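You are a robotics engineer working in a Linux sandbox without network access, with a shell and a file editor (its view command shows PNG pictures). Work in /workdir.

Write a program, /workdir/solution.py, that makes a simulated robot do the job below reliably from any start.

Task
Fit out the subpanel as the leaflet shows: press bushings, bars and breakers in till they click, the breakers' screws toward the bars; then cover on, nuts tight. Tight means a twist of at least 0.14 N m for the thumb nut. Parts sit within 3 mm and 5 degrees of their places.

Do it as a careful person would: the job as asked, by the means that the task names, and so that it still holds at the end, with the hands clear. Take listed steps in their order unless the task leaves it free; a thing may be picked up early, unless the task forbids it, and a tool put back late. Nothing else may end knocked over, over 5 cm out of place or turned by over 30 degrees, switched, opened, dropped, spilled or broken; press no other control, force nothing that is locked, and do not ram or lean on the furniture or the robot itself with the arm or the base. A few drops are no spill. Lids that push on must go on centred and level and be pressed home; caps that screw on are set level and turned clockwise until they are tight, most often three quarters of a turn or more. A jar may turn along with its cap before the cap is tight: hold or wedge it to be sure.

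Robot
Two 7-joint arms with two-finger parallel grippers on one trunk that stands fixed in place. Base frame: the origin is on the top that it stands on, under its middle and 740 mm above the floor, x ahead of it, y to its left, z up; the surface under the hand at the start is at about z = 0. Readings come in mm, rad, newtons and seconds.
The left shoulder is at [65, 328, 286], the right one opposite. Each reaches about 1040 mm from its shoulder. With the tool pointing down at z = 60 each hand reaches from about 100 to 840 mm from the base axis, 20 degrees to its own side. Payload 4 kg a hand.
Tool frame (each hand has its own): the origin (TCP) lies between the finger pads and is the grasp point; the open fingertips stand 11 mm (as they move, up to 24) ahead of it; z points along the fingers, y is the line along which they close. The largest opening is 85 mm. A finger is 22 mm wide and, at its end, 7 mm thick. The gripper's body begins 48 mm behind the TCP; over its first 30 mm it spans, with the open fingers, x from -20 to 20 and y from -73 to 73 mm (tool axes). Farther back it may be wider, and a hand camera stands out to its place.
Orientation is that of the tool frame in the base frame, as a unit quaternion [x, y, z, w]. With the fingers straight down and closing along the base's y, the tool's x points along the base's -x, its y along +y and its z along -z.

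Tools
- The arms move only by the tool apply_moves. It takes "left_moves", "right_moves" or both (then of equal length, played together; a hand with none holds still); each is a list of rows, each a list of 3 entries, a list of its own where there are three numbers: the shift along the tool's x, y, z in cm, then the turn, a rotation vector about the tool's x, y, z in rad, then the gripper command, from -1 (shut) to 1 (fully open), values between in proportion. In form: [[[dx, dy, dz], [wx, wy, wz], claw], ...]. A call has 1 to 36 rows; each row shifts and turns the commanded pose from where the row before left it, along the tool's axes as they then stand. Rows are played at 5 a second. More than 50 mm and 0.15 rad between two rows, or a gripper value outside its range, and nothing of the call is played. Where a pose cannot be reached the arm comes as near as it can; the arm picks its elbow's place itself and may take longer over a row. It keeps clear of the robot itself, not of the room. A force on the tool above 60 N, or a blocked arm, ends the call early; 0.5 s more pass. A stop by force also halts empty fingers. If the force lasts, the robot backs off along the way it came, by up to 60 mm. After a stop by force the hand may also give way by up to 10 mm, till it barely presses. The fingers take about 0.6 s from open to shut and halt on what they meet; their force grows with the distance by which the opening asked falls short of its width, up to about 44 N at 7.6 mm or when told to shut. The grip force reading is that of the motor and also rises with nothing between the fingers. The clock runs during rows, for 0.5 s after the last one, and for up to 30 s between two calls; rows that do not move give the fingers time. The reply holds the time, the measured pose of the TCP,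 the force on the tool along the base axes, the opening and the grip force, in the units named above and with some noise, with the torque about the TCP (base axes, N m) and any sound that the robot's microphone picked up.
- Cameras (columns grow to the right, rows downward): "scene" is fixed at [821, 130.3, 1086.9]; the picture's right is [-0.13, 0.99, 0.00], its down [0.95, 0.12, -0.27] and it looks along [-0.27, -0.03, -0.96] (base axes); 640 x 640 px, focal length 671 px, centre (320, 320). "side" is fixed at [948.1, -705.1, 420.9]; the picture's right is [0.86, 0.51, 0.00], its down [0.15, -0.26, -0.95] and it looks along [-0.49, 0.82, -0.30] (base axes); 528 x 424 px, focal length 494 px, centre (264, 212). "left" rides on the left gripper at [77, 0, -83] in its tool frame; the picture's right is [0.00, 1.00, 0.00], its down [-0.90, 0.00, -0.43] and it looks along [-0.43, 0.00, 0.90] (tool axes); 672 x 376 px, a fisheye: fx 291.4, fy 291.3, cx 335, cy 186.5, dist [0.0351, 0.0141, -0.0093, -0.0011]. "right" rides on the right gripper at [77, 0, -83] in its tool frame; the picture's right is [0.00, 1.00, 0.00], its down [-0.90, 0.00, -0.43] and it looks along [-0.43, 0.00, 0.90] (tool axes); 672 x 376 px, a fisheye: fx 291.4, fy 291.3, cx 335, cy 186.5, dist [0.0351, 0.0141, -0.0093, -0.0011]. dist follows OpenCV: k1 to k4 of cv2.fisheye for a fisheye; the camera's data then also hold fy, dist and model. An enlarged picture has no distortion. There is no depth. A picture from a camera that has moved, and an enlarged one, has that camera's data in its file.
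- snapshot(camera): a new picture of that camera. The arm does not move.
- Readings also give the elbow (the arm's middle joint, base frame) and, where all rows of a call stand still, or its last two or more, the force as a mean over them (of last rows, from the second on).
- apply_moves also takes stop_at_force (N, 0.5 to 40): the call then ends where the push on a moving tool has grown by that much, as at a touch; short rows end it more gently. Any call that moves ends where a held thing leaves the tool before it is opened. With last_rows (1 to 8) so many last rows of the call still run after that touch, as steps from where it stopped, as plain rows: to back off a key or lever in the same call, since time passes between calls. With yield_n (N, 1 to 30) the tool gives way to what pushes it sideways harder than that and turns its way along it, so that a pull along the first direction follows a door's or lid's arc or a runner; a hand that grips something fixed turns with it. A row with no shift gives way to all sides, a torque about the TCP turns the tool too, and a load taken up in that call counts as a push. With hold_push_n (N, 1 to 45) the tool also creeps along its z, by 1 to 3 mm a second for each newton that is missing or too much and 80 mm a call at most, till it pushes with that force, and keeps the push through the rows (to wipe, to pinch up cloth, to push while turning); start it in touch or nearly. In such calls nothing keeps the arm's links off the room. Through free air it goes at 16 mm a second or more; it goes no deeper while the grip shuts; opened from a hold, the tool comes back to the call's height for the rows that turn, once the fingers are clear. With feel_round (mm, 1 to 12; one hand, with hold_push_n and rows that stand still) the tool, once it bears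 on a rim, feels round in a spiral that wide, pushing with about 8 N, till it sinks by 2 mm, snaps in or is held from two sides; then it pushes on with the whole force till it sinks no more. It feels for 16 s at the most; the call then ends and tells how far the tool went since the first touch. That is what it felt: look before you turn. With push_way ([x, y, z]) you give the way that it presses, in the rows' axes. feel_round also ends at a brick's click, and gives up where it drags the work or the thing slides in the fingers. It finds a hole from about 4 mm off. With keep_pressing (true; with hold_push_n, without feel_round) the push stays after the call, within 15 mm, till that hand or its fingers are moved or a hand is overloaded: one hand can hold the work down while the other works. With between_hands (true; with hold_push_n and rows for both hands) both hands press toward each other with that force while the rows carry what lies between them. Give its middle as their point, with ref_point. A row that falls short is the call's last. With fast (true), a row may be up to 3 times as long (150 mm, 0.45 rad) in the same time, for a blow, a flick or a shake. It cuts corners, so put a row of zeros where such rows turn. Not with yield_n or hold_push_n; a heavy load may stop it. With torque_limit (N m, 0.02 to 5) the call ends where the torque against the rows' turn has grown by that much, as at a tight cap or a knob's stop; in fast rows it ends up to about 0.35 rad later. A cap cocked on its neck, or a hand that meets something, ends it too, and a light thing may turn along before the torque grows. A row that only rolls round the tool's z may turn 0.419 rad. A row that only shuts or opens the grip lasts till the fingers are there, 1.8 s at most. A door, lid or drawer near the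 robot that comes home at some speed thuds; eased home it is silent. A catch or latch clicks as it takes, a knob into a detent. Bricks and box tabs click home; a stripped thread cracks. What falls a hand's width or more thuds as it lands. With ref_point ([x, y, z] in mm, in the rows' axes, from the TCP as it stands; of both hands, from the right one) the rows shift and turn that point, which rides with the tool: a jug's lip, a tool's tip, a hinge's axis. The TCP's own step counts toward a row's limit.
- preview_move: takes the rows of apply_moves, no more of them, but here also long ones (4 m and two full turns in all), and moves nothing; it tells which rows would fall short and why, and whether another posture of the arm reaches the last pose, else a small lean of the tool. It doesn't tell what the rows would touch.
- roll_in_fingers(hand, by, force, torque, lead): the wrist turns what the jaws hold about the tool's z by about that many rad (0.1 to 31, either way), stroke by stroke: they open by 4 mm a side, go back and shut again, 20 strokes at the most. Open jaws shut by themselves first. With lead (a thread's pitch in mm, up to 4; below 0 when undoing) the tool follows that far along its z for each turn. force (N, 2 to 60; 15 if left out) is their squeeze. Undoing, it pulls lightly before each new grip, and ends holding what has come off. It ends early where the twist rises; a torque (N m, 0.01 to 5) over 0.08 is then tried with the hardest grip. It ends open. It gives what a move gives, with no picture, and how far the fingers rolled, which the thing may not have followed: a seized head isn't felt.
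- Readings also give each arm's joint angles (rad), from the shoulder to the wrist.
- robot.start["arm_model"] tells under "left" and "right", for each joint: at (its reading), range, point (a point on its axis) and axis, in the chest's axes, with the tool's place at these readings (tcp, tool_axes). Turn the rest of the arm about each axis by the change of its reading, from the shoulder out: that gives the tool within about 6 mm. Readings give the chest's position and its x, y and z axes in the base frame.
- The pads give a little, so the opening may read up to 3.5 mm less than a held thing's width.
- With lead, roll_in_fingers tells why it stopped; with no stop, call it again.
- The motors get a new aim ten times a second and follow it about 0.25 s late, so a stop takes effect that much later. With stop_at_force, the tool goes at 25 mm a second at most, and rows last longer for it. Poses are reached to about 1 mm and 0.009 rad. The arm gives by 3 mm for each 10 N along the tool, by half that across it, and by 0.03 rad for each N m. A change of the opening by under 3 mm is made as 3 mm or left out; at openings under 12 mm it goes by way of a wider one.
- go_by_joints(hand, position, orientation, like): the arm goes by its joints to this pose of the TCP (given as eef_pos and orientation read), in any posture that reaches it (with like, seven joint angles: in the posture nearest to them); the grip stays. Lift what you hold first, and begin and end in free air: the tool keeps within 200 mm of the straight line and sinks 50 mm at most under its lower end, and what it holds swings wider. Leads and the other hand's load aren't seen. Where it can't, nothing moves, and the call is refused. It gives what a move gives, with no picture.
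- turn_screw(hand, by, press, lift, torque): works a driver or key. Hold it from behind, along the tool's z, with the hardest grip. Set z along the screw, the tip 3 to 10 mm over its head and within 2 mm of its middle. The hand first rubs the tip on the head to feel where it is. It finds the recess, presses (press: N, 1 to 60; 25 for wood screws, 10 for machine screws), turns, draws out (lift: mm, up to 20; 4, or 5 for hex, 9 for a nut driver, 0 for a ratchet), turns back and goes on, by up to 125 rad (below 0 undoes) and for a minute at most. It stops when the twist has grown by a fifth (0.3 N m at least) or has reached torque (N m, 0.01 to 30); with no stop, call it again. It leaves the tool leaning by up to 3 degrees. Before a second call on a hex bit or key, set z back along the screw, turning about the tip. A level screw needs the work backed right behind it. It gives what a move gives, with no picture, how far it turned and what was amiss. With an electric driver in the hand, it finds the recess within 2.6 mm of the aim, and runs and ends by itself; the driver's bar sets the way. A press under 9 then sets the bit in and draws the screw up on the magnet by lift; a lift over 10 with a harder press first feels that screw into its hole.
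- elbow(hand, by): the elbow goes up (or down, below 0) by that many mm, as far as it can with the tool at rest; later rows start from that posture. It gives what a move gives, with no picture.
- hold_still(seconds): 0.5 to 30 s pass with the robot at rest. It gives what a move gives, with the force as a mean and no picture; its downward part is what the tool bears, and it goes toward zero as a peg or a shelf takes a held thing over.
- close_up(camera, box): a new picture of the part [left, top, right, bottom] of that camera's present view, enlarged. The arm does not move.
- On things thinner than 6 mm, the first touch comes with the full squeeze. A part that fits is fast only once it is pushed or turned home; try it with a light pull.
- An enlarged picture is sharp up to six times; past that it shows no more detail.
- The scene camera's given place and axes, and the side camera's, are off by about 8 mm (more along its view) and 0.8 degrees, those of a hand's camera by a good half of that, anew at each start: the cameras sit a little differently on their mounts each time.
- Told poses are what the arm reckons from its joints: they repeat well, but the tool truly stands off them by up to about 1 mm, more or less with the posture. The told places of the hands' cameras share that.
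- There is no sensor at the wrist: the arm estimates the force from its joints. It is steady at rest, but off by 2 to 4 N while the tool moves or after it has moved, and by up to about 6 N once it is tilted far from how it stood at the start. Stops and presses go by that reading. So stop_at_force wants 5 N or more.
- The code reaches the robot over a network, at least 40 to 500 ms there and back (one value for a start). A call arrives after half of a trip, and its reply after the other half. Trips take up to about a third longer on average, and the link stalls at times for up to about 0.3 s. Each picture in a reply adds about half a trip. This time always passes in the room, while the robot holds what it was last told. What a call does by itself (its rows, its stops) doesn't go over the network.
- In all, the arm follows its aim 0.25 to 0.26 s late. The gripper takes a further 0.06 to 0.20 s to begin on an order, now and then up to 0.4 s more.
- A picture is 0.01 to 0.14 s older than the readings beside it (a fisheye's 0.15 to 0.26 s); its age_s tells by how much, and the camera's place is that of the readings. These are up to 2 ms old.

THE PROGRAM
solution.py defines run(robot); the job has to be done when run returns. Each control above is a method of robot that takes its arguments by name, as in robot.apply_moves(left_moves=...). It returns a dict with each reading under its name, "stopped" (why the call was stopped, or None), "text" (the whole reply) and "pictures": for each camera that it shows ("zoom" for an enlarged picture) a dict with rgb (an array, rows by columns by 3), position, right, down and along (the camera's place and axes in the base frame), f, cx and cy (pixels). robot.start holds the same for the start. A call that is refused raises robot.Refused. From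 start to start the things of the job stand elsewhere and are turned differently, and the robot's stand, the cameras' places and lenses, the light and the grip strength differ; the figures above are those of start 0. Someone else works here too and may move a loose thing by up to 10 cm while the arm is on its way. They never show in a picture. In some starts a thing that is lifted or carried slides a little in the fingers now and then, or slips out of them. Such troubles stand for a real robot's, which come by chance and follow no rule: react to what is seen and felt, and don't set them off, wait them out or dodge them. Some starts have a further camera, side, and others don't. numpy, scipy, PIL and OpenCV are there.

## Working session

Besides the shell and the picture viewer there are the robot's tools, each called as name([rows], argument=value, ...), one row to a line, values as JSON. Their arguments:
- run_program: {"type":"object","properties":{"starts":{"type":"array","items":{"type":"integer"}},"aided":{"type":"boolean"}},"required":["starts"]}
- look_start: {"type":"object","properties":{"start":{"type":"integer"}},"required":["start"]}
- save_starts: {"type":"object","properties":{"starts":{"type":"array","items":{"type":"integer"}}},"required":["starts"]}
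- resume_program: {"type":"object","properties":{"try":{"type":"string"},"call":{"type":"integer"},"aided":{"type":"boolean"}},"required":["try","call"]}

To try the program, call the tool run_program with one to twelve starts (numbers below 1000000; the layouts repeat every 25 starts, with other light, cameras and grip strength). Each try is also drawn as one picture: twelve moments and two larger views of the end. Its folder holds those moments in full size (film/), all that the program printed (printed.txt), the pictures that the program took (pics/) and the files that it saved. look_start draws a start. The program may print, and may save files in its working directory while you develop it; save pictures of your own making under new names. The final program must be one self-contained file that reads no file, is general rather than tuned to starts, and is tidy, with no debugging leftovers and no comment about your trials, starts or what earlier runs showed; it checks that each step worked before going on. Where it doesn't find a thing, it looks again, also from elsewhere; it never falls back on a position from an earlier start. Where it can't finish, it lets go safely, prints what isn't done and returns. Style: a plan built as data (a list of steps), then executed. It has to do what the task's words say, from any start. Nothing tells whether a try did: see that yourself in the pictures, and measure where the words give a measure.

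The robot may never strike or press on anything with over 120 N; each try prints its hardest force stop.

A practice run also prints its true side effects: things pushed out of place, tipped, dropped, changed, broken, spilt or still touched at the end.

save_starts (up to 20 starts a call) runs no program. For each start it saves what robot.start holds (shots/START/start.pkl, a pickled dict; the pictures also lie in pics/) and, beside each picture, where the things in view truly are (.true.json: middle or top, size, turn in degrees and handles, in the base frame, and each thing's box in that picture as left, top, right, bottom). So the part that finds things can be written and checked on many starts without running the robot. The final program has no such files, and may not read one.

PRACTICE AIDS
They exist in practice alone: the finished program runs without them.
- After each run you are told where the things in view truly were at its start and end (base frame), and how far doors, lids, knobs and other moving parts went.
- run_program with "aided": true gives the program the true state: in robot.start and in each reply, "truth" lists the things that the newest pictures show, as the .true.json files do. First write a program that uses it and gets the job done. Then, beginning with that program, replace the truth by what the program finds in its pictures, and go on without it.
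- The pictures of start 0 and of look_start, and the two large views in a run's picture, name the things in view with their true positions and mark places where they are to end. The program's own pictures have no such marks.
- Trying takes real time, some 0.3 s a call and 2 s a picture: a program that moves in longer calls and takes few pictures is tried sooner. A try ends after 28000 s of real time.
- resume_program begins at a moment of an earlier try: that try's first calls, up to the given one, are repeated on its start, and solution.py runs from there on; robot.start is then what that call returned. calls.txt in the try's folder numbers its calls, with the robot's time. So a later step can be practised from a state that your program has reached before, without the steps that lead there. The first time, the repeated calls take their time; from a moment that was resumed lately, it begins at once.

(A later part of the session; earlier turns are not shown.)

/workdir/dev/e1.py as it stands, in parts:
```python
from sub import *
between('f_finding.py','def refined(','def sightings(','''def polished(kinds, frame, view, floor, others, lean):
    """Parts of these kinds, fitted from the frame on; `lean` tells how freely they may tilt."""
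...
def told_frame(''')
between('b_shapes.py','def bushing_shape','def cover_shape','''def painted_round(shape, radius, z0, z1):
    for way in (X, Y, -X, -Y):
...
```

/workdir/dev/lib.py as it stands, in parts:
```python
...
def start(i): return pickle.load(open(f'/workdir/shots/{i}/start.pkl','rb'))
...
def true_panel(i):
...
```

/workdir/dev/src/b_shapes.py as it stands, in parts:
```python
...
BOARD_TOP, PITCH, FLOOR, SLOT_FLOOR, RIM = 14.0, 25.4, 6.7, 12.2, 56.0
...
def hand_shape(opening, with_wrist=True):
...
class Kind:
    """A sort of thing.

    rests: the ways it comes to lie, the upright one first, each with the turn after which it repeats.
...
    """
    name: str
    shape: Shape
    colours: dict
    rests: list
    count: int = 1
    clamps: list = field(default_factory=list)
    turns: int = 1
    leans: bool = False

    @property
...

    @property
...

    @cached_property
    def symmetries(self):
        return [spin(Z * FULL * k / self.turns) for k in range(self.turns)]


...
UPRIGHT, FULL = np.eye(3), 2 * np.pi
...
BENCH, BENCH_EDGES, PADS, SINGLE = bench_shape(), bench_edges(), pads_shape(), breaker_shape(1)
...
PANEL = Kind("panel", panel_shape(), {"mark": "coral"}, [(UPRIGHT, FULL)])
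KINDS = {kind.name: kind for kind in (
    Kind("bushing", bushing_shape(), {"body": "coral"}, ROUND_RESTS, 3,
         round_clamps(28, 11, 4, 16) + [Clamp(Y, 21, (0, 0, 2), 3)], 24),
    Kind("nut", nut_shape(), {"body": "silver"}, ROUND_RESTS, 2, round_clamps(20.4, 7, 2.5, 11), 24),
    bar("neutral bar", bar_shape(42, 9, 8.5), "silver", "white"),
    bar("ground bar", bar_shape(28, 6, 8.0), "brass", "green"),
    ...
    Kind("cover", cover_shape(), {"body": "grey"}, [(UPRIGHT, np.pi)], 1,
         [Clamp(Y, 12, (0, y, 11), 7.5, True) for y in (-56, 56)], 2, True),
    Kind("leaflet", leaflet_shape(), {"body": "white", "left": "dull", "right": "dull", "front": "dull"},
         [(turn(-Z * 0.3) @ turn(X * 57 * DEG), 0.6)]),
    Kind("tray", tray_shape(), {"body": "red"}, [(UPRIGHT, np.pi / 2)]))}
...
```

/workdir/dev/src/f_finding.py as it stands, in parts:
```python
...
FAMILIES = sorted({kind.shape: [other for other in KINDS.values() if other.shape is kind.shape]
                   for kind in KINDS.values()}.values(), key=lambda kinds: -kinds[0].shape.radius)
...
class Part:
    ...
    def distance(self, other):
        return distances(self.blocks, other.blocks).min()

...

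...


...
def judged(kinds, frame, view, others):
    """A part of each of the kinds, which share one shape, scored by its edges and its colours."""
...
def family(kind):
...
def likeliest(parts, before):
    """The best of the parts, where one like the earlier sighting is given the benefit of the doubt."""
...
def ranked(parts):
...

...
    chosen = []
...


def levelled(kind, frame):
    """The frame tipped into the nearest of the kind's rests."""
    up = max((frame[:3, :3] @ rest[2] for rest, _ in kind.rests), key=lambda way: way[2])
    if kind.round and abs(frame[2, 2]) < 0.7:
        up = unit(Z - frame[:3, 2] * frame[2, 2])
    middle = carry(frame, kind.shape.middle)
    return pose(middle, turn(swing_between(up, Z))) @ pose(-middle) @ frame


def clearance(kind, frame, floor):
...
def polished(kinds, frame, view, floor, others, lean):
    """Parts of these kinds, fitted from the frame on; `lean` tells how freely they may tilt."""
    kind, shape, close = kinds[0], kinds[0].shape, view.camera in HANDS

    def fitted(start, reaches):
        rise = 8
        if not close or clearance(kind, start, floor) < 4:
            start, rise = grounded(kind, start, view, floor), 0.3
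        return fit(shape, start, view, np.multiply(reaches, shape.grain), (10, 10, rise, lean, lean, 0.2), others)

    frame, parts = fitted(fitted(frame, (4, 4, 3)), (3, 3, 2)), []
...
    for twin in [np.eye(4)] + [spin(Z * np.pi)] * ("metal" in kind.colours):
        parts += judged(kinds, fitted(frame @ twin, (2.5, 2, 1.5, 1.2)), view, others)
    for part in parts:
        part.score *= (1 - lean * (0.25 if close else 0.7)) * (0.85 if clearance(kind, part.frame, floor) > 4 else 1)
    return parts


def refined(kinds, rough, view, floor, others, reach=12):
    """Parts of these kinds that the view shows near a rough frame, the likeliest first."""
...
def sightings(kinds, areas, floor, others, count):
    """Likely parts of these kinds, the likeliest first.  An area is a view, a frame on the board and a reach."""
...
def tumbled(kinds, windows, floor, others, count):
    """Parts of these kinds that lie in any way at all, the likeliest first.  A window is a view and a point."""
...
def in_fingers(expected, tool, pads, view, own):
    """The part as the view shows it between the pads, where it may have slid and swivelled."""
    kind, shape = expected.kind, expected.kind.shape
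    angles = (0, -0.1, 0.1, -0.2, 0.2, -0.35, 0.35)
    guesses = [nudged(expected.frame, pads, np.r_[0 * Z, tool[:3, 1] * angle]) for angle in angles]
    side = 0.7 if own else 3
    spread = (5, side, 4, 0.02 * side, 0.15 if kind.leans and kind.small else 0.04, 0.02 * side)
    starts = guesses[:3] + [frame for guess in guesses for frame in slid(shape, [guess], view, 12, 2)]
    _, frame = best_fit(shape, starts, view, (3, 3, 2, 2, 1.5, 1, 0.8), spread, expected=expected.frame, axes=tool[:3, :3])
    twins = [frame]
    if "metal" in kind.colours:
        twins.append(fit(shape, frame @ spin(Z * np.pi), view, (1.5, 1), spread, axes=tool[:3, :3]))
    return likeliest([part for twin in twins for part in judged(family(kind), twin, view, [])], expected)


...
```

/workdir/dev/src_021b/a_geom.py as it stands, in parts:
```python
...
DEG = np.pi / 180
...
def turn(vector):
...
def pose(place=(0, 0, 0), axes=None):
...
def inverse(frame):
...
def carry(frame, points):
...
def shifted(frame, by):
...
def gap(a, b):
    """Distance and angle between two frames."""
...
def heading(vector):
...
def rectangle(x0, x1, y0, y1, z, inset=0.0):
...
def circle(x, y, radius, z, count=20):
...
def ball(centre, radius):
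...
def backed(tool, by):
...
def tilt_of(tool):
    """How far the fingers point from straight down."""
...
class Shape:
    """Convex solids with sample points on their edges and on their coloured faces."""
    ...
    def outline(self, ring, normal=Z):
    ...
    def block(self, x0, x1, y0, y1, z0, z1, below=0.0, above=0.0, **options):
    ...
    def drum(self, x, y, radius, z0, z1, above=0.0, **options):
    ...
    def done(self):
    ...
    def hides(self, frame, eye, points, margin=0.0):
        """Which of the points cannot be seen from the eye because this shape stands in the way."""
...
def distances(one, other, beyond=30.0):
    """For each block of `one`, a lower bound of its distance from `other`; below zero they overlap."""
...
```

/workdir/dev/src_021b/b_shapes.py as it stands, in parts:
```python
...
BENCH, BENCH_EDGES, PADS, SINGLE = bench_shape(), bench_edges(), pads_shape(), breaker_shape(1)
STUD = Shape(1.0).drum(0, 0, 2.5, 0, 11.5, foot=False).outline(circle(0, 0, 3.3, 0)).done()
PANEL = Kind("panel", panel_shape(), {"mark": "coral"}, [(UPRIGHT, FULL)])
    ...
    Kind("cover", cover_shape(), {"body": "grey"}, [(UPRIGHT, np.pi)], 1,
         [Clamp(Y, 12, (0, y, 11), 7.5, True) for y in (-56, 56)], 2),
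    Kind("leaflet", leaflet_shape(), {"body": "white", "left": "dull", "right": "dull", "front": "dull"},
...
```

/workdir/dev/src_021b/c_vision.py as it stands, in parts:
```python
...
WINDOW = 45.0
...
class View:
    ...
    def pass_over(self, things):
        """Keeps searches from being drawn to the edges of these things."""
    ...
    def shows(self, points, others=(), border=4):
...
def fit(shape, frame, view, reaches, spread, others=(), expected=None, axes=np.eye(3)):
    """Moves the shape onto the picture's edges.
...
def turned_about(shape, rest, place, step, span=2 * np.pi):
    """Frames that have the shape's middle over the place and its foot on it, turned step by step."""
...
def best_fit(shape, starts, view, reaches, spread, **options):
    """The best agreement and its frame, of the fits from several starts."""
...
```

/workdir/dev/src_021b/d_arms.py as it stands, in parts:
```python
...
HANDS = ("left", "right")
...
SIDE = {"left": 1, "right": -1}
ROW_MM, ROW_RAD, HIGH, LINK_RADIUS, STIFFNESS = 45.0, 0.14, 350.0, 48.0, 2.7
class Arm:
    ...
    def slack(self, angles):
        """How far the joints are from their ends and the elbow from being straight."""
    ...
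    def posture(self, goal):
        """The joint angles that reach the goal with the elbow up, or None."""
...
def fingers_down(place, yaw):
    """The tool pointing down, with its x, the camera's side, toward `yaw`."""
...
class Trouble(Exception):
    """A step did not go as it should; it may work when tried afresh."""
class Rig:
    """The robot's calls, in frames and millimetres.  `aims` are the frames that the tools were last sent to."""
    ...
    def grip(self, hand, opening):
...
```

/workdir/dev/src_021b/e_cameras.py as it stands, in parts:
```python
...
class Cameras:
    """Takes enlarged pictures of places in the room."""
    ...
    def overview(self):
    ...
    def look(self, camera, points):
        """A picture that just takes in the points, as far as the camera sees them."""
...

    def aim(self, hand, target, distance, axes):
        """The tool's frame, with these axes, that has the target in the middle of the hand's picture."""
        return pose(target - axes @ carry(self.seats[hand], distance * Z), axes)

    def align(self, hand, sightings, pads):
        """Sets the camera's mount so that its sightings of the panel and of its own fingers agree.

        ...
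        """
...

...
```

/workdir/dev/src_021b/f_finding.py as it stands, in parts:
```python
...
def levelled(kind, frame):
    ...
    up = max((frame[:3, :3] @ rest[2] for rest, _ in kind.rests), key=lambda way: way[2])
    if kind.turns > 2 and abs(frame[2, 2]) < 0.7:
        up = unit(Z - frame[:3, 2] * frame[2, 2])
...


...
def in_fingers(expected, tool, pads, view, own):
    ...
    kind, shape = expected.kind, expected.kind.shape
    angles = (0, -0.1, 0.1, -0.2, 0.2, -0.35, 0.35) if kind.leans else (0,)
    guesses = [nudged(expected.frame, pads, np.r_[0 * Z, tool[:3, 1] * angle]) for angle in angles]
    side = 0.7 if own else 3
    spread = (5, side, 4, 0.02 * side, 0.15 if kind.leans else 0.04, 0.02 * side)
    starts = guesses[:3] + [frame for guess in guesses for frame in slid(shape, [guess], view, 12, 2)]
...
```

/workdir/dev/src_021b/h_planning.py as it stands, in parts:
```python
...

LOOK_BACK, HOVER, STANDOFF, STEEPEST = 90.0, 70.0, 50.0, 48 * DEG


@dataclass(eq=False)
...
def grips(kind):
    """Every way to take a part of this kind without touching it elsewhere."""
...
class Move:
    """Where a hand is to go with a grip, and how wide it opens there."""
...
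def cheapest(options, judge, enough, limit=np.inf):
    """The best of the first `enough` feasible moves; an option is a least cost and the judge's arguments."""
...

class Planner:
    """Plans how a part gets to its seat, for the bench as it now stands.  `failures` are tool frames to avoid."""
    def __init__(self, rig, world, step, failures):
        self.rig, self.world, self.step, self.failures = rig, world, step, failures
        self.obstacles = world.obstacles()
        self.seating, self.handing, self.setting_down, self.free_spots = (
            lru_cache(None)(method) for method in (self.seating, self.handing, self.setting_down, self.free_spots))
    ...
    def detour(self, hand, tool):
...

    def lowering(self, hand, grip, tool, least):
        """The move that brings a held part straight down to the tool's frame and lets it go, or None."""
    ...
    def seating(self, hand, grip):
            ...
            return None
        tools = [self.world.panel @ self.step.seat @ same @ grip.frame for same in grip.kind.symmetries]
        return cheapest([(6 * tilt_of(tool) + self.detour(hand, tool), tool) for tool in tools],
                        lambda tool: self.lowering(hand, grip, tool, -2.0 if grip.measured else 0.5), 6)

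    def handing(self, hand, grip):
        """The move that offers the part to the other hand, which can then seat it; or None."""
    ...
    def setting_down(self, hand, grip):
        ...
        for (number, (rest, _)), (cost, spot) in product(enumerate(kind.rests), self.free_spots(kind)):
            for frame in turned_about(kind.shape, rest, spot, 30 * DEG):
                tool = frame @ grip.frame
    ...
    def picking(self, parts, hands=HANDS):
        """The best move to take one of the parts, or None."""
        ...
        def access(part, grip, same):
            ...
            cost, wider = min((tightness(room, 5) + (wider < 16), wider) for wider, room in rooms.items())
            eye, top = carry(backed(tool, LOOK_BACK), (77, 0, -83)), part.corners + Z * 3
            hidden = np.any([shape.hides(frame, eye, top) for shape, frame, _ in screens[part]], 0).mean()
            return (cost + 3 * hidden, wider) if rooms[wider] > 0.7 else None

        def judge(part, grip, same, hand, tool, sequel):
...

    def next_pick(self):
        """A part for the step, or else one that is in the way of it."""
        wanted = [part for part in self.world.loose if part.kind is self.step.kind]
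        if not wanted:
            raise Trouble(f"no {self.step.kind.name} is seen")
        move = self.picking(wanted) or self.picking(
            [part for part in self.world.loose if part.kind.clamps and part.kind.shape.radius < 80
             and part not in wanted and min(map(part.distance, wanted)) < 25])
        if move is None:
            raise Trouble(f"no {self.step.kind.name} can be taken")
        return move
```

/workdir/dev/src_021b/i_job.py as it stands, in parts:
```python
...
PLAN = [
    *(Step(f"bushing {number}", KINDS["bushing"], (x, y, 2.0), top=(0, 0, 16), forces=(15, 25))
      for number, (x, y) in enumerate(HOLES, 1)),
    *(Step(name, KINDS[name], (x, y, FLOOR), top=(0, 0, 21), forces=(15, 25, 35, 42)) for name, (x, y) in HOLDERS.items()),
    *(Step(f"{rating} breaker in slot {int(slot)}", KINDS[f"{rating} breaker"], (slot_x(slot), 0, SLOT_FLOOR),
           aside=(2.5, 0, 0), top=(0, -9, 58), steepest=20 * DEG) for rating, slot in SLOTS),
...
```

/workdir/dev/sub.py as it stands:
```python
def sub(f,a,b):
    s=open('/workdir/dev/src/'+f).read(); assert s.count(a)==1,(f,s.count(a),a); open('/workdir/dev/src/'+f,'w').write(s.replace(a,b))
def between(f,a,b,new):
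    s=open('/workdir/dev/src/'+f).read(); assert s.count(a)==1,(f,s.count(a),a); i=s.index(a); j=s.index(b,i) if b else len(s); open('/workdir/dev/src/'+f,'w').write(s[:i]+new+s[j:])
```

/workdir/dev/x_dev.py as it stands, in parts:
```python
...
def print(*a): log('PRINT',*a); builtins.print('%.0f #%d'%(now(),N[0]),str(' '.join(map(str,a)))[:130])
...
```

```bash
cd /workdir/dev; cp -r src src_021b; cat > src/g_world.py <<'EOF'
# ---------------------------------------------------------------- what is known of the bench

TILE = 118.0
NEAR_TILES = list(product((-270, -50, 170, 390), (-155, 70)))
TILES = list(product((-490, -270, -50, 170, 390, 610), (-155, 70, 295)))
SURE, LIKELY, FAINT = 0.55, 0.46, 0.33


class World:
    """The panel, the parts that are in it and the things that lie about.

    leads: parts that may be there; ghosts: places where a part was believed to be and was not.
    """

    def __init__(self, rig, cameras):
        self.rig, self.cameras = rig, cameras
        self.bench = self.panel = None
        self.loose, self.leads, self.ghosts, self.seats = [], [], [], []
        self.lifted, self.pictures = set(), {}
        stand = Shape(1e3).block(-65, 65, -65, 65, 0, 900)
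        for x, y, _ in (arm.shoulder for arm in rig.arms.values()):
            stand.block(x - 50, x + 50, y - 50, y + 50, 0, 190)
        self.stand = stand.done().blocks(np.eye(4))

    def things(self, without=None):
        seated = [Part(kind, self.panel @ seat) for kind, seat in self.seats]
        return [Part(PANEL, self.panel)] + seated + [part for part in self.loose if part is not without]

    def screens(self, without=None):
        return [thing.screen for thing in self.things(without)]

    def obstacles(self, without=None):
        """Blocks round everything; the bench is set a little lower, since fingertips work close above it."""
        if self.bench is None:
            return np.r_[self.stand, BENCH.blocks(pose(Z * 280))]
        blocks = [self.stand, BENCH.blocks(shifted(self.bench, -Z * 1.5))]
        for thing in self.things(without):
            blocks.append(thing.blocks)
            blocks[-1][:, 3:6] += 12 * (thing.kind is LEAFLET)
        return np.concatenate(blocks)

    def over_panel(self, points):
        x, y, _ = carry(inverse(self.panel), points).T
        return (np.abs(x) < 122) & (np.abs(y) < 97)

    def floor(self, kind, points):
        """The height at which a thing of this kind would lie at each of the points."""
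        x, y, _ = carry(inverse(self.bench), points).T
        covered = any(seated is COVER for seated, _ in self.seats)
        within = RIM + 2 if covered else RIM if kind is COVER else np.where(np.abs(y) < 38, SLOT_FLOOR, FLOOR)
        heights = BOARD_TOP + np.where(self.over_panel(points), within, 12 * (kind is COVER))
        return heights * ((np.abs(x) < 356) & (np.abs(y + 50) < 166) & (kind is not LEAFLET))

    def fallen(self, kind, frame, score):
        return Part(kind, shifted(frame, -Z * clearance(kind, frame, self.floor)), score)

    def missing(self, kind):
        return kind.count - sum(thing.kind is kind for thing in self.things())

    def belief(self, part):
        """The part's score, less at places that have misled before, and nothing within another thing."""
        if part.kind is not LEAFLET and any(part.distance(thing) < -8 for thing in self.things()):
            return 0.0
        return part.score * 0.8 ** sum(np.linalg.norm(part.middle - ghost) < 15 for ghost in self.ghosts)

    def admit(self, parts, least):
        """Takes on those of the parts that are still missing and likely enough; tells whether there were any."""
        before = len(self.loose)
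        for part in ranked(parts):
            if part.score > least and self.missing(part.kind) > 0 and self.belief(part) > least:
                self.loose.append(part)
        return len(self.loose) > before

    def doubt(self, part):
        self.loose.remove(part)
        self.leads.append(part)

    def mask(self, view, kind):
        """Keeps searches off known things; the panel is searched only for what may have dropped into it."""
        view.pass_over(self.screens()[kind in self.lifted:] + [(edge, self.bench, 0) for edge in BENCH_EDGES])
        return view

    # ---- with the scene camera; the arms must be out of its way

    def scene(self, kind, x, y):
        """A picture of one tile of the bench; large things need the whole view."""
        key = (x, y) if kind.small else None
        if key not in self.pictures:
            corners = carry(self.bench, rectangle(x, x, y, y, 20, -TILE - 47))
            self.pictures[key] = self.cameras.look("scene", corners) if key else self.cameras.overview()
        return self.pictures[key]

    def survey(self):
        """Brings the list of loose things up to date; what is not seen clearly becomes a lead."""
        self.pictures = {}
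        for part in [part for part in self.loose if not self.still_there(part)]:
            self.doubt(part)
        for last, kinds in product((False, True), FAMILIES):
            kinds = [kind for kind in kinds if self.missing(kind) > 0]
            if kinds:
                areas = [(self.mask(self.scene(kinds[0], x, y), None), self.bench @ pose((x, y, 0)), TILE)
                         for x, y in (NEAR_TILES if kinds[0].small else TILES)]
                found = sightings(kinds, areas, self.floor, self.screens(), 4 + 3 * sum(map(self.missing, kinds)))
                self.admit(found, FAINT if last and not kinds[0].clamps else SURE)
                self.leads += found * last

    def still_there(self, part):
        place, shape, screens = carry(inverse(self.bench), part.middle)[:2], part.kind.shape, self.screens(part)
        view = self.scene(part.kind, *min(TILES, key=lambda centre: np.abs(place - centre).max()))
        if view.shows(part.corners + Z * 3, screens).mean() < 0.25:
            return True
        reaches = np.multiply((4, 3, 2, 2, 1.5), shape.grain)
        frame = fit(shape, part.frame, view, reaches, (4, 4, 0.5, 0.02, 0.02, 0.05), screens)
        seen = judged([part.kind], frame, view, screens)[0]
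        return seen.score > 0.3 and np.linalg.norm(seen.middle - part.middle) < 3 * shape.grain

    # ---- where to look for a missing part

    def promising(self, kind, parts):
        parts = [part for part in parts if part.kind is kind and part.score > 0.25 and self.belief(part) > 0.25]
        return distinct(parts, self.missing(kind) + 2)

    def leads_to(self, kind):
        return self.promising(kind, self.leads)

    def hints(self, kind):
        """What the scene camera shows that could be such a part, however it lies."""
        self.pictures = {}
        return self.promising(kind, [part for x, y in TILES for part in self.spotted(
            kind, self.scene(kind, x, y), carry(self.bench, (x, y, 0)))])

    def everywhere(self, kind):
        """Parts that it may have been taken for, and then places all over the bench, the panel first."""
        lookalikes = [part for part in self.loose if part.kind is not kind and part.kind in family(kind)]
        for part in lookalikes:
            self.loose.remove(part)
            yield part
        places = [(x, y) for x, y in product((-60, 60), (-45, 45))] + sorted(TILES, key=np.linalg.norm)
        for x, y in places:
            yield self.fallen(kind, self.bench @ pose((x, y, 0)), 0.0)

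    def spotted(self, kind, view, place):
        """Parts of this kind that the view shows within a tile round the place, however they lie."""
        spots = place + np.array(list(product((-75, 0, 75), (-75, 0, 75), [0]))) @ self.bench[:3, :3].T
        spots[:, 2] = self.floor(kind, spots) + 0.45 * kind.shape.radius
        screens, view = self.screens(), self.mask(view, kind)
        found = sightings([kind], [(view, pose(spot, self.bench[:3, :3]), WINDOW) for spot in spots], self.floor, screens, 4)
        return found + tumbled([kind], [(view, spot) for spot in spots if kind.small], self.floor, screens, 6)

    # ---- with a hand's camera

    def close_view(self, hand, part):
        return self.cameras.look(hand, ball(part.middle, part.kind.shape.radius + 45))

    def recognised(self, view, rough):
        """The likeliest part that the view shows at a rough sighting, however it lies."""
        kinds, screens = family(rough.kind), self.screens(rough)
        view.pass_over(screens[1:])
        found = refined(kinds, rough.frame, view, self.floor, screens, 14)
        if found[0].score < SURE and rough.kind.small:
            found += tumbled(kinds, [(view, rough.middle)], self.floor, screens, 10)
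        return likeliest(found, rough)

    def discover(self, hand, lead):
        """Looks for a part at the lead, or else all round it; gives what was seen."""
        found = [self.recognised(self.close_view(hand, lead), lead)] if lead.score else []
        if not self.admit(found, SURE):
            view = self.cameras.look(hand, ball(lead.middle, TILE + 30))
            for rough in self.promising(lead.kind, self.spotted(lead.kind, view, lead.middle)):
                found.append(self.recognised(self.close_view(hand, rough), rough))
            self.admit(found, SURE)
        return found

    def inspect(self, hand, target):
        """Measures the target and its neighbours."""
        view = self.close_view(hand, target)
        seen = self.recognised(view, target)
        if seen.score < FAINT:
            self.doubt(target)
            self.ghosts.append(target.middle)
            raise Trouble(f"the {target.kind.name} is not where it was seen")
        target.update(seen)
        for part in self.loose:
            if part is not target and part.kind.leans and part.kind.small and part.distance(target) < 28:
                view.pass_over([])
                seen = likeliest(refined(family(part.kind), part.frame, view, self.floor, self.screens(part), 6), part)
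                if seen.score > 0.5:
                    part.update(seen)

    def measured(self, view, shape, frame, screens, spread):
        starts = [frame @ pose(step) for step in (0 * Z, *ball(0 * Z, 2.5)[[0, 1, 3, 4]])]
        return best_fit(shape, starts, view, (4, 3, 3, 2, 1.5, 1.5, 1, 1), spread, expected=frame, others=screens)

    def measure_panel(self, hand, held=()):
        """Sets the panel's frame to what this hand's camera shows."""
        view = self.cameras.look(hand, carry(self.panel, PANEL.shape.corners))
        score, frame = self.measured(view, PANEL.shape, self.panel, [*self.screens()[1:], *held],
                                     (5, 5, 2, 0.003, 0.003, 0.02))
        if score < 0.45:
            raise Trouble("the panel is not seen clearly")
        self.panel = frame

    def measure_stud(self, hand, place, held):
        """Sets the panel's frame by the cover that lies on it, and then by the stud at this place."""
        lid, foot = pose(Z * RIM), pose(place)
        view = self.cameras.look(hand, ball(carry(self.panel, place), 90))
        score, cover = self.measured(view, COVER.shape, self.panel @ lid, held, (3, 3, 1, 0.003, 0.003, 0.01))
        if score < 0.3:
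            raise Trouble("the cover is not seen clearly")
        panel = cover @ inverse(lid)
        view = self.cameras.look(hand, ball(carry(panel, place), 25))
        stud = fit(STUD, panel @ foot, view, (1.5, 1.2, 1, 0.8, 0.8), (0.8, 0.8, 0.1, 0.001, 0.001, 0.001), held)
        self.panel = stud @ inverse(foot)
EOF
cat > e2.py <<'EOF'
from sub import *
sub('b_shapes.py','''    turns: how many turns about its z leave it the same.
    """''','''    turns: how many turns about its z leave it the same.  leans: whether it often lies tilted on something.
    """''')
sub('b_shapes.py','''    leans: bool = False

''','''    leans: bool = False

    @property
    def small(self):
        return self.shape.radius < 80

    @property
    def round(self):
        return self.turns > 2

''')
sub('b_shapes.py','''STUD = Shape(1.0).drum(0, 0, 2.5, 0, 11.5, foot=False).outline(circle(0, 0, 3.3, 0)).done()''','''STUD = Shape(1.0).drum(0, 0, 2.5, 0, 10, foot=False).done()''')
sub('b_shapes.py','''for y in (-56, 56)], 2),''','''for y in (-56, 56)], 2, True),''')
sub('b_shapes.py','''[(UPRIGHT, np.pi / 2)]))}''','''[(UPRIGHT, np.pi / 2)]))}
COVER, NUT, LEAFLET = KINDS["cover"], KINDS["nut"], KINDS["leaflet"]''')
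sub('f_finding.py','''        return distances(self.blocks, other.blocks).min()
''','''        return distances(self.blocks, other.blocks).min()

    def update(self, seen):
        self.kind, self.frame, self.score = seen.kind, seen.frame, seen.score

    def lies_on(self, seat, within):
        """Whether the part stands as on the seat, and no farther to the side than this."""
        local = inverse(seat) @ self.frame
        angles = [gap(local @ same, np.eye(4))[1] for same in self.kind.symmetries]
        return np.linalg.norm(local[:2, 3]) < within and abs(local[2, 3]) < 8 and min(angles) < (6 + 6 * self.kind.round) * DEG
''')
sub('f_finding.py','''def levelled(kind, frame):''','''def distinct(parts, count):
    """The likeliest of the parts that lie in different places."""
    chosen = []
    for part in ranked(parts):
        if all(np.linalg.norm(part.middle - other.middle) > 0.6 * part.kind.shape.radius for other in chosen):
            chosen.append(part)
    return chosen[:count]


def levelled(kind, frame):''')
s=open('src/f_finding.py').read().replace('kind.turns > 2','kind.round'); open('src/f_finding.py','w').write(s)
sub('f_finding.py','''    frame, parts = fitted(fitted(frame, (4, 4, 3)), (3, 3, 2)), []
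''','''    frame, parts = fitted(fitted(frame, (4, 4, 3)), (3, 3, 2)), []
    if kind is NUT and frame[2, 2] < -0.3:
        frame = frame @ pose(2 * shape.middle, turn(X * np.pi))
''')
sub('f_finding.py','''    angles = (0, -0.1, 0.1, -0.2, 0.2, -0.35, 0.35) if kind.leans else (0,)
''','''    angles = (0, -0.1, 0.1, -0.2, 0.2, -0.35, 0.35)
''')
sub('f_finding.py','''0.15 if kind.leans else 0.04, 0.02 * side)''','''0.15 if kind.leans and kind.small else 0.04, 0.02 * side)''')
EOF
python e2.py; grep -n "STUD\b" src/*.py; cat t30.py | head -30
```

```text
src/b_shapes.py:228:STUD = Shape(1.0).drum(0, 0, 2.5, 0, 10, foot=False).done()
src/g_world.py:212:        stud = fit(STUD, panel @ foot, view, (1.5, 1.2, 1, 0.8, 0.8), (0.8, 0.8, 0.1, 0.001, 0.001, 0.001), held)
from rp import *
ims=[]
for run in ('021_start3','021_start8','021_start19'):
    n=moments(run,'measure_stud')[0]; j=at(run,n,'measure_stud'); h=j.args[0]; held=[j.held[h].part(j.rig.tool(h)).screen]; j.world.measure_stud(h,j.step.place,held)
    ims.append(draw(j.views[1],[(STUD,j.world.panel@pose(j.step.place))],others=held))
    n=[m for m in moments(run,'in_place') if m>n][0]; j=at(run,n,'in_place'); print(j.in_place(*j.args),j.args[1].frame[:3,3]); seat=j.world.panel@j.step.seat
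    s=near_seat(KINDS['nut'],seat,j.views[0],j.world.screens(j.args[1])[1:]); print(s.score,diff(seat,s.frame)); ims.append(draw(j.views[0],[(s.kind.shape,s.frame)]))
grid([cv2.resize(i,(400,400)) for i in ims[0::2]+ims[1::2]],3)
```

```bash
cd /workdir/dev; cat > e3.py <<'EOF'
from sub import *
sub('h_planning.py','''        tools = [self.world.panel @ self.step.seat @ same @ grip.frame for same in grip.kind.symmetries]
''','''        tools = [self.seat @ same @ grip.frame for same in grip.kind.symmetries]
''')
sub('h_planning.py','''        self.obstacles = world.obstacles()
''','''        self.obstacles, self.seat = world.obstacles(), world.panel @ step.seat
''')
sub('h_planning.py','''    def lowering(self, hand, grip, tool, least):''','''    def looking(self, place):
        """The move that shows the place to a hand's camera, or None."""
        ring, screens = place + circle(0, 0, 22, 0, 8), self.world.screens()

        def judge(hand, tool):
            strain = self.strain(hand, tool, shifted(tool, Z * 40))
            if strain is None or distances(hand_shape(85).blocks(tool), self.obstacles).min() < 30:
                return None
            return Move(strain + 3 * hidden(ring, tool, screens), hand, tool, None)

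        options = []
        for hand, yaw, lean, distance in product(HANDS, range(0, 360, 30), (0, -20, 20), (240, 320)):
            tool = self.world.cameras.aim(hand, place, distance, yaw * DEG, lean * DEG)
            options.append((self.detour(hand, tool) + abs(lean) / 40 + distance / 160, hand, tool))
        return cheapest(options, judge, 20)

    def lowering(self, hand, grip, tool, least):''')
sub('h_planning.py','''class Planner:''','''def hidden(points, tool, screens):
    """The share of the points that the camera on the tool cannot see."""
    return np.any([shape.hides(frame, carry(tool, EYE), points) for shape, frame, _ in screens], 0).mean()


class Planner:''')
sub('h_planning.py','''LOOK_BACK, HOVER, STANDOFF, STEEPEST = 90.0, 70.0, 50.0, 48 * DEG
''','''LOOK_BACK, HOVER, STANDOFF, STEEPEST = 90.0, 70.0, 50.0, 48 * DEG
EYE = (77, 0, -83)
''')
sub('h_planning.py','''            eye, top = carry(backed(tool, LOOK_BACK), (77, 0, -83)), part.corners + Z * 3
            hidden = np.any([shape.hides(frame, eye, top) for shape, frame, _ in screens[part]], 0).mean()
            return (cost + 3 * hidden, wider) if rooms[wider] > 0.7 else None
''','''            cost += 3 * hidden(part.corners + Z * 3, backed(tool, LOOK_BACK), screens[part])
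            return (cost, wider) if rooms[wider] > 0.7 else None
''')
sub('h_planning.py','''turned_about(kind.shape, rest, spot, 30 * DEG):''','''turned_about(kind.shape, rest, spot + Z * 3, 30 * DEG):''')
sub('h_planning.py','''    def handing(self, hand, grip):''','''    def retaking(self):
        """The move that would grip a part which lies on the seat, or None."""
        options = [(grip.cost + 6 * tilt_of(grip.frame), hand, grip) for hand, grip in product(HANDS, grips(self.step.kind))]
        return cheapest(options, self.seating, 8)

    def handing(self, hand, grip):''')
between('h_planning.py','''    def next_pick(self):''',None,'''    def next_pick(self):
        """The move to take a part for the step, one that has dropped into the panel first, or else one in its way."""
        seats = [self.world.panel @ step.seat for step in PLAN if step.kind is self.step.kind and step is not self.step]
        wanted = [part for part in self.world.loose
                  if part.kind is self.step.kind and not any(part.lies_on(seat, 3) for seat in seats)]
        strays = [part for part in wanted if self.world.over_panel(part.corners).any()]
        nearby = [part for part in self.world.loose if part.kind.clamps and part.kind.small and part not in wanted
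                  and not self.world.over_panel(part.middle) and any(part.distance(other) < 25 for other in wanted)]
        return self.picking(strays) or self.picking(wanted) or self.picking(nearby)
''')
between('e_cameras.py','''    def aim(self''','''    def align''','''    def aim(self, hand, target, distance, yaw, lean):
        """The tool's frame that has the target in the middle of the hand's picture."""
        axes = turn(Z * yaw) @ turn(Y * lean) @ fingers_down(0 * Z, 0)[:3, :3]
        return pose(target - axes @ carry(self.seats[hand], distance * Z), axes)

''')
EOF
python e3.py; cat > t33.py <<'EOF'
from lib import *
class R:
    def __init__(s,i): s.start=start(i)
for i in range(25):
    if not os.path.exists(f'/workdir/shots/{i}/start.pkl'): print(i,'none'); continue
    rig=Rig(R(i)); C=Cameras(rig); P=true_panel(i); out=[]
    for hand in HANDS:
        arm=rig.arms[hand]; b=heading(P[:3,3]-arm.shoulder)
        for yaw in (70,0,-70):
            s=''
            for lean in (0,-22,22):
                t=C.aim(hand,P[:3,3]+Z*25,270,b+SIDE[hand]*yaw*DEG,lean*DEG)
                for T in (t,shifted(t,Z*(HIGH-t[2,3]))):
                    q=arm.posture(T); s+='-' if q is None else str(int(max(0,min(9,10*arm.slack(q)))))
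                s+='.'
            out.append(s)
    print(i,P[:3,3].round(),' '.join(out))
print(t,C.frame('left'))
EOF
OMP_NUM_THREADS=1 python t33.py
```

```text
0 [435.  50.  14.] 95.86.61. 94.47.1-. 95.86.61. 83.95.40. 73.69.--. 84.95.40.
1 [414. -11.  14.] 94.86.51. 84.58.0-. 94.86.50. 94.86.61. 84.48.1-. 94.86.61.
2 [449.  46.  14.] 94.86.61. 84.58.1-. 94.86.61. 83.95.4-. 73.69.--. 83.95.4-.
3 [435.  50.  14.] 95.86.61. 94.47.1-. 95.86.61. 84.95.40. 73.69.--. 83.95.40.
4 [435.  50.  14.] 95.86.61. 94.47.1-. 95.86.61. 84.95.40. 73.69.--. 83.95.40.
5 [414.  10.  14.] 94.86.61. 84.48.1-. 94.86.61. 94.86.50. 84.58.0-. 94.86.51.
6 [435.  50.  14.] 95.86.61. 94.47.1-. 95.86.61. 84.95.40. 73.69.--. 83.95.40.
7 [435.  50.  14.] 95.76.61. 94.47.1-. 95.86.61. 83.95.40. 73.69.--. 83.95.40.
8 [435. -50.  14.] 84.95.40. 73.69.--. 84.95.40. 95.86.61. 94.47.1-. 95.86.61.
9 [435.  50.  14.] 95.86.61. 94.47.1-. 95.76.61. 84.95.40. 73.69.--. 84.95.40.
10 [435. -50.  14.] 83.95.40. 73.69.--. 84.95.40. 95.86.61. 94.47.1-. 95.86.61.
11 [414.  10.  14.] 94.86.61. 84.48.1-. 94.86.61. 94.86.51. 84.58.0-. 94.86.51.
12 [414. -11.  14.] 94.86.50. 84.58.0-. 94.86.51. 94.86.61. 94.48.1-. 94.86.61.
13 [414.  10.  14.] 94.86.61. 84.48.1-. 94.86.61. 94.86.51. 84.58.0-. 94.86.51.
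14 [435. 150.  14.] 85.66.72. 85.36.30. 85.66.72. 60.84.--. 4-.99.--. 60.84.--.
15 [414.  10.  14.] 94.86.61. 84.48.1-. 94.86.61. 94.86.51. 84.58.0-. 94.86.50.
16 [414.  10.  14.] 94.86.61. 84.48.1-. 94.86.61. 94.86.50. 84.58.0-. 94.86.51.
17 [414.  10.  14.] 94.86.61. 84.48.1-. 95.86.61. 94.86.50. 84.58.0-. 94.86.51.
18 [435. -50.  14.] 84.95.40. 73.69.--. 83.95.40. 95.86.61. 94.47.1-. 95.86.61.
19 [449.  46.  14.] 94.86.61. 84.48.1-. 94.86.61. 83.95.4-. 73.69.--. 83.95.4-.
20 [435. -50.  14.] 83.95.4-. 73.69.--. 84.95.40. 95.86.61. 94.47.1-. 95.86.61.
21 [414.  10.  14.] 95.86.61. 84.48.1-. 94.86.61. 94.86.51. 84.58.0-. 94.86.50.
22 [414.  10.  14.] 94.86.61. 84.48.1-. 94.86.61. 94.86.50. 84.58.0-. 94.86.51.
23 [414.  10.  14.] 94.86.61. 84.48.1-. 94.86.61. 94.86.51. 84.58.0-. 94.86.51.
24 [435. -50.  14.] 83.95.40. 73.69.--. 83.95.40. 95.86.61. 94.47.1-. 95.86.61.
[[ -0.27   0.96   0.11 407.87]
 [  0.89   0.29  -0.36  42.69]
 [ -0.37   0.    -0.93 172.89]
 [  0.     0.     0.     1.  ]] [[  0.     0.9    0.43 410.2 ]
 [  1.     0.    -0.   244.5 ]
 [ -0.     0.43  -0.9  365.7 ]
 [  0.     0.     0.     1.  ]]
```

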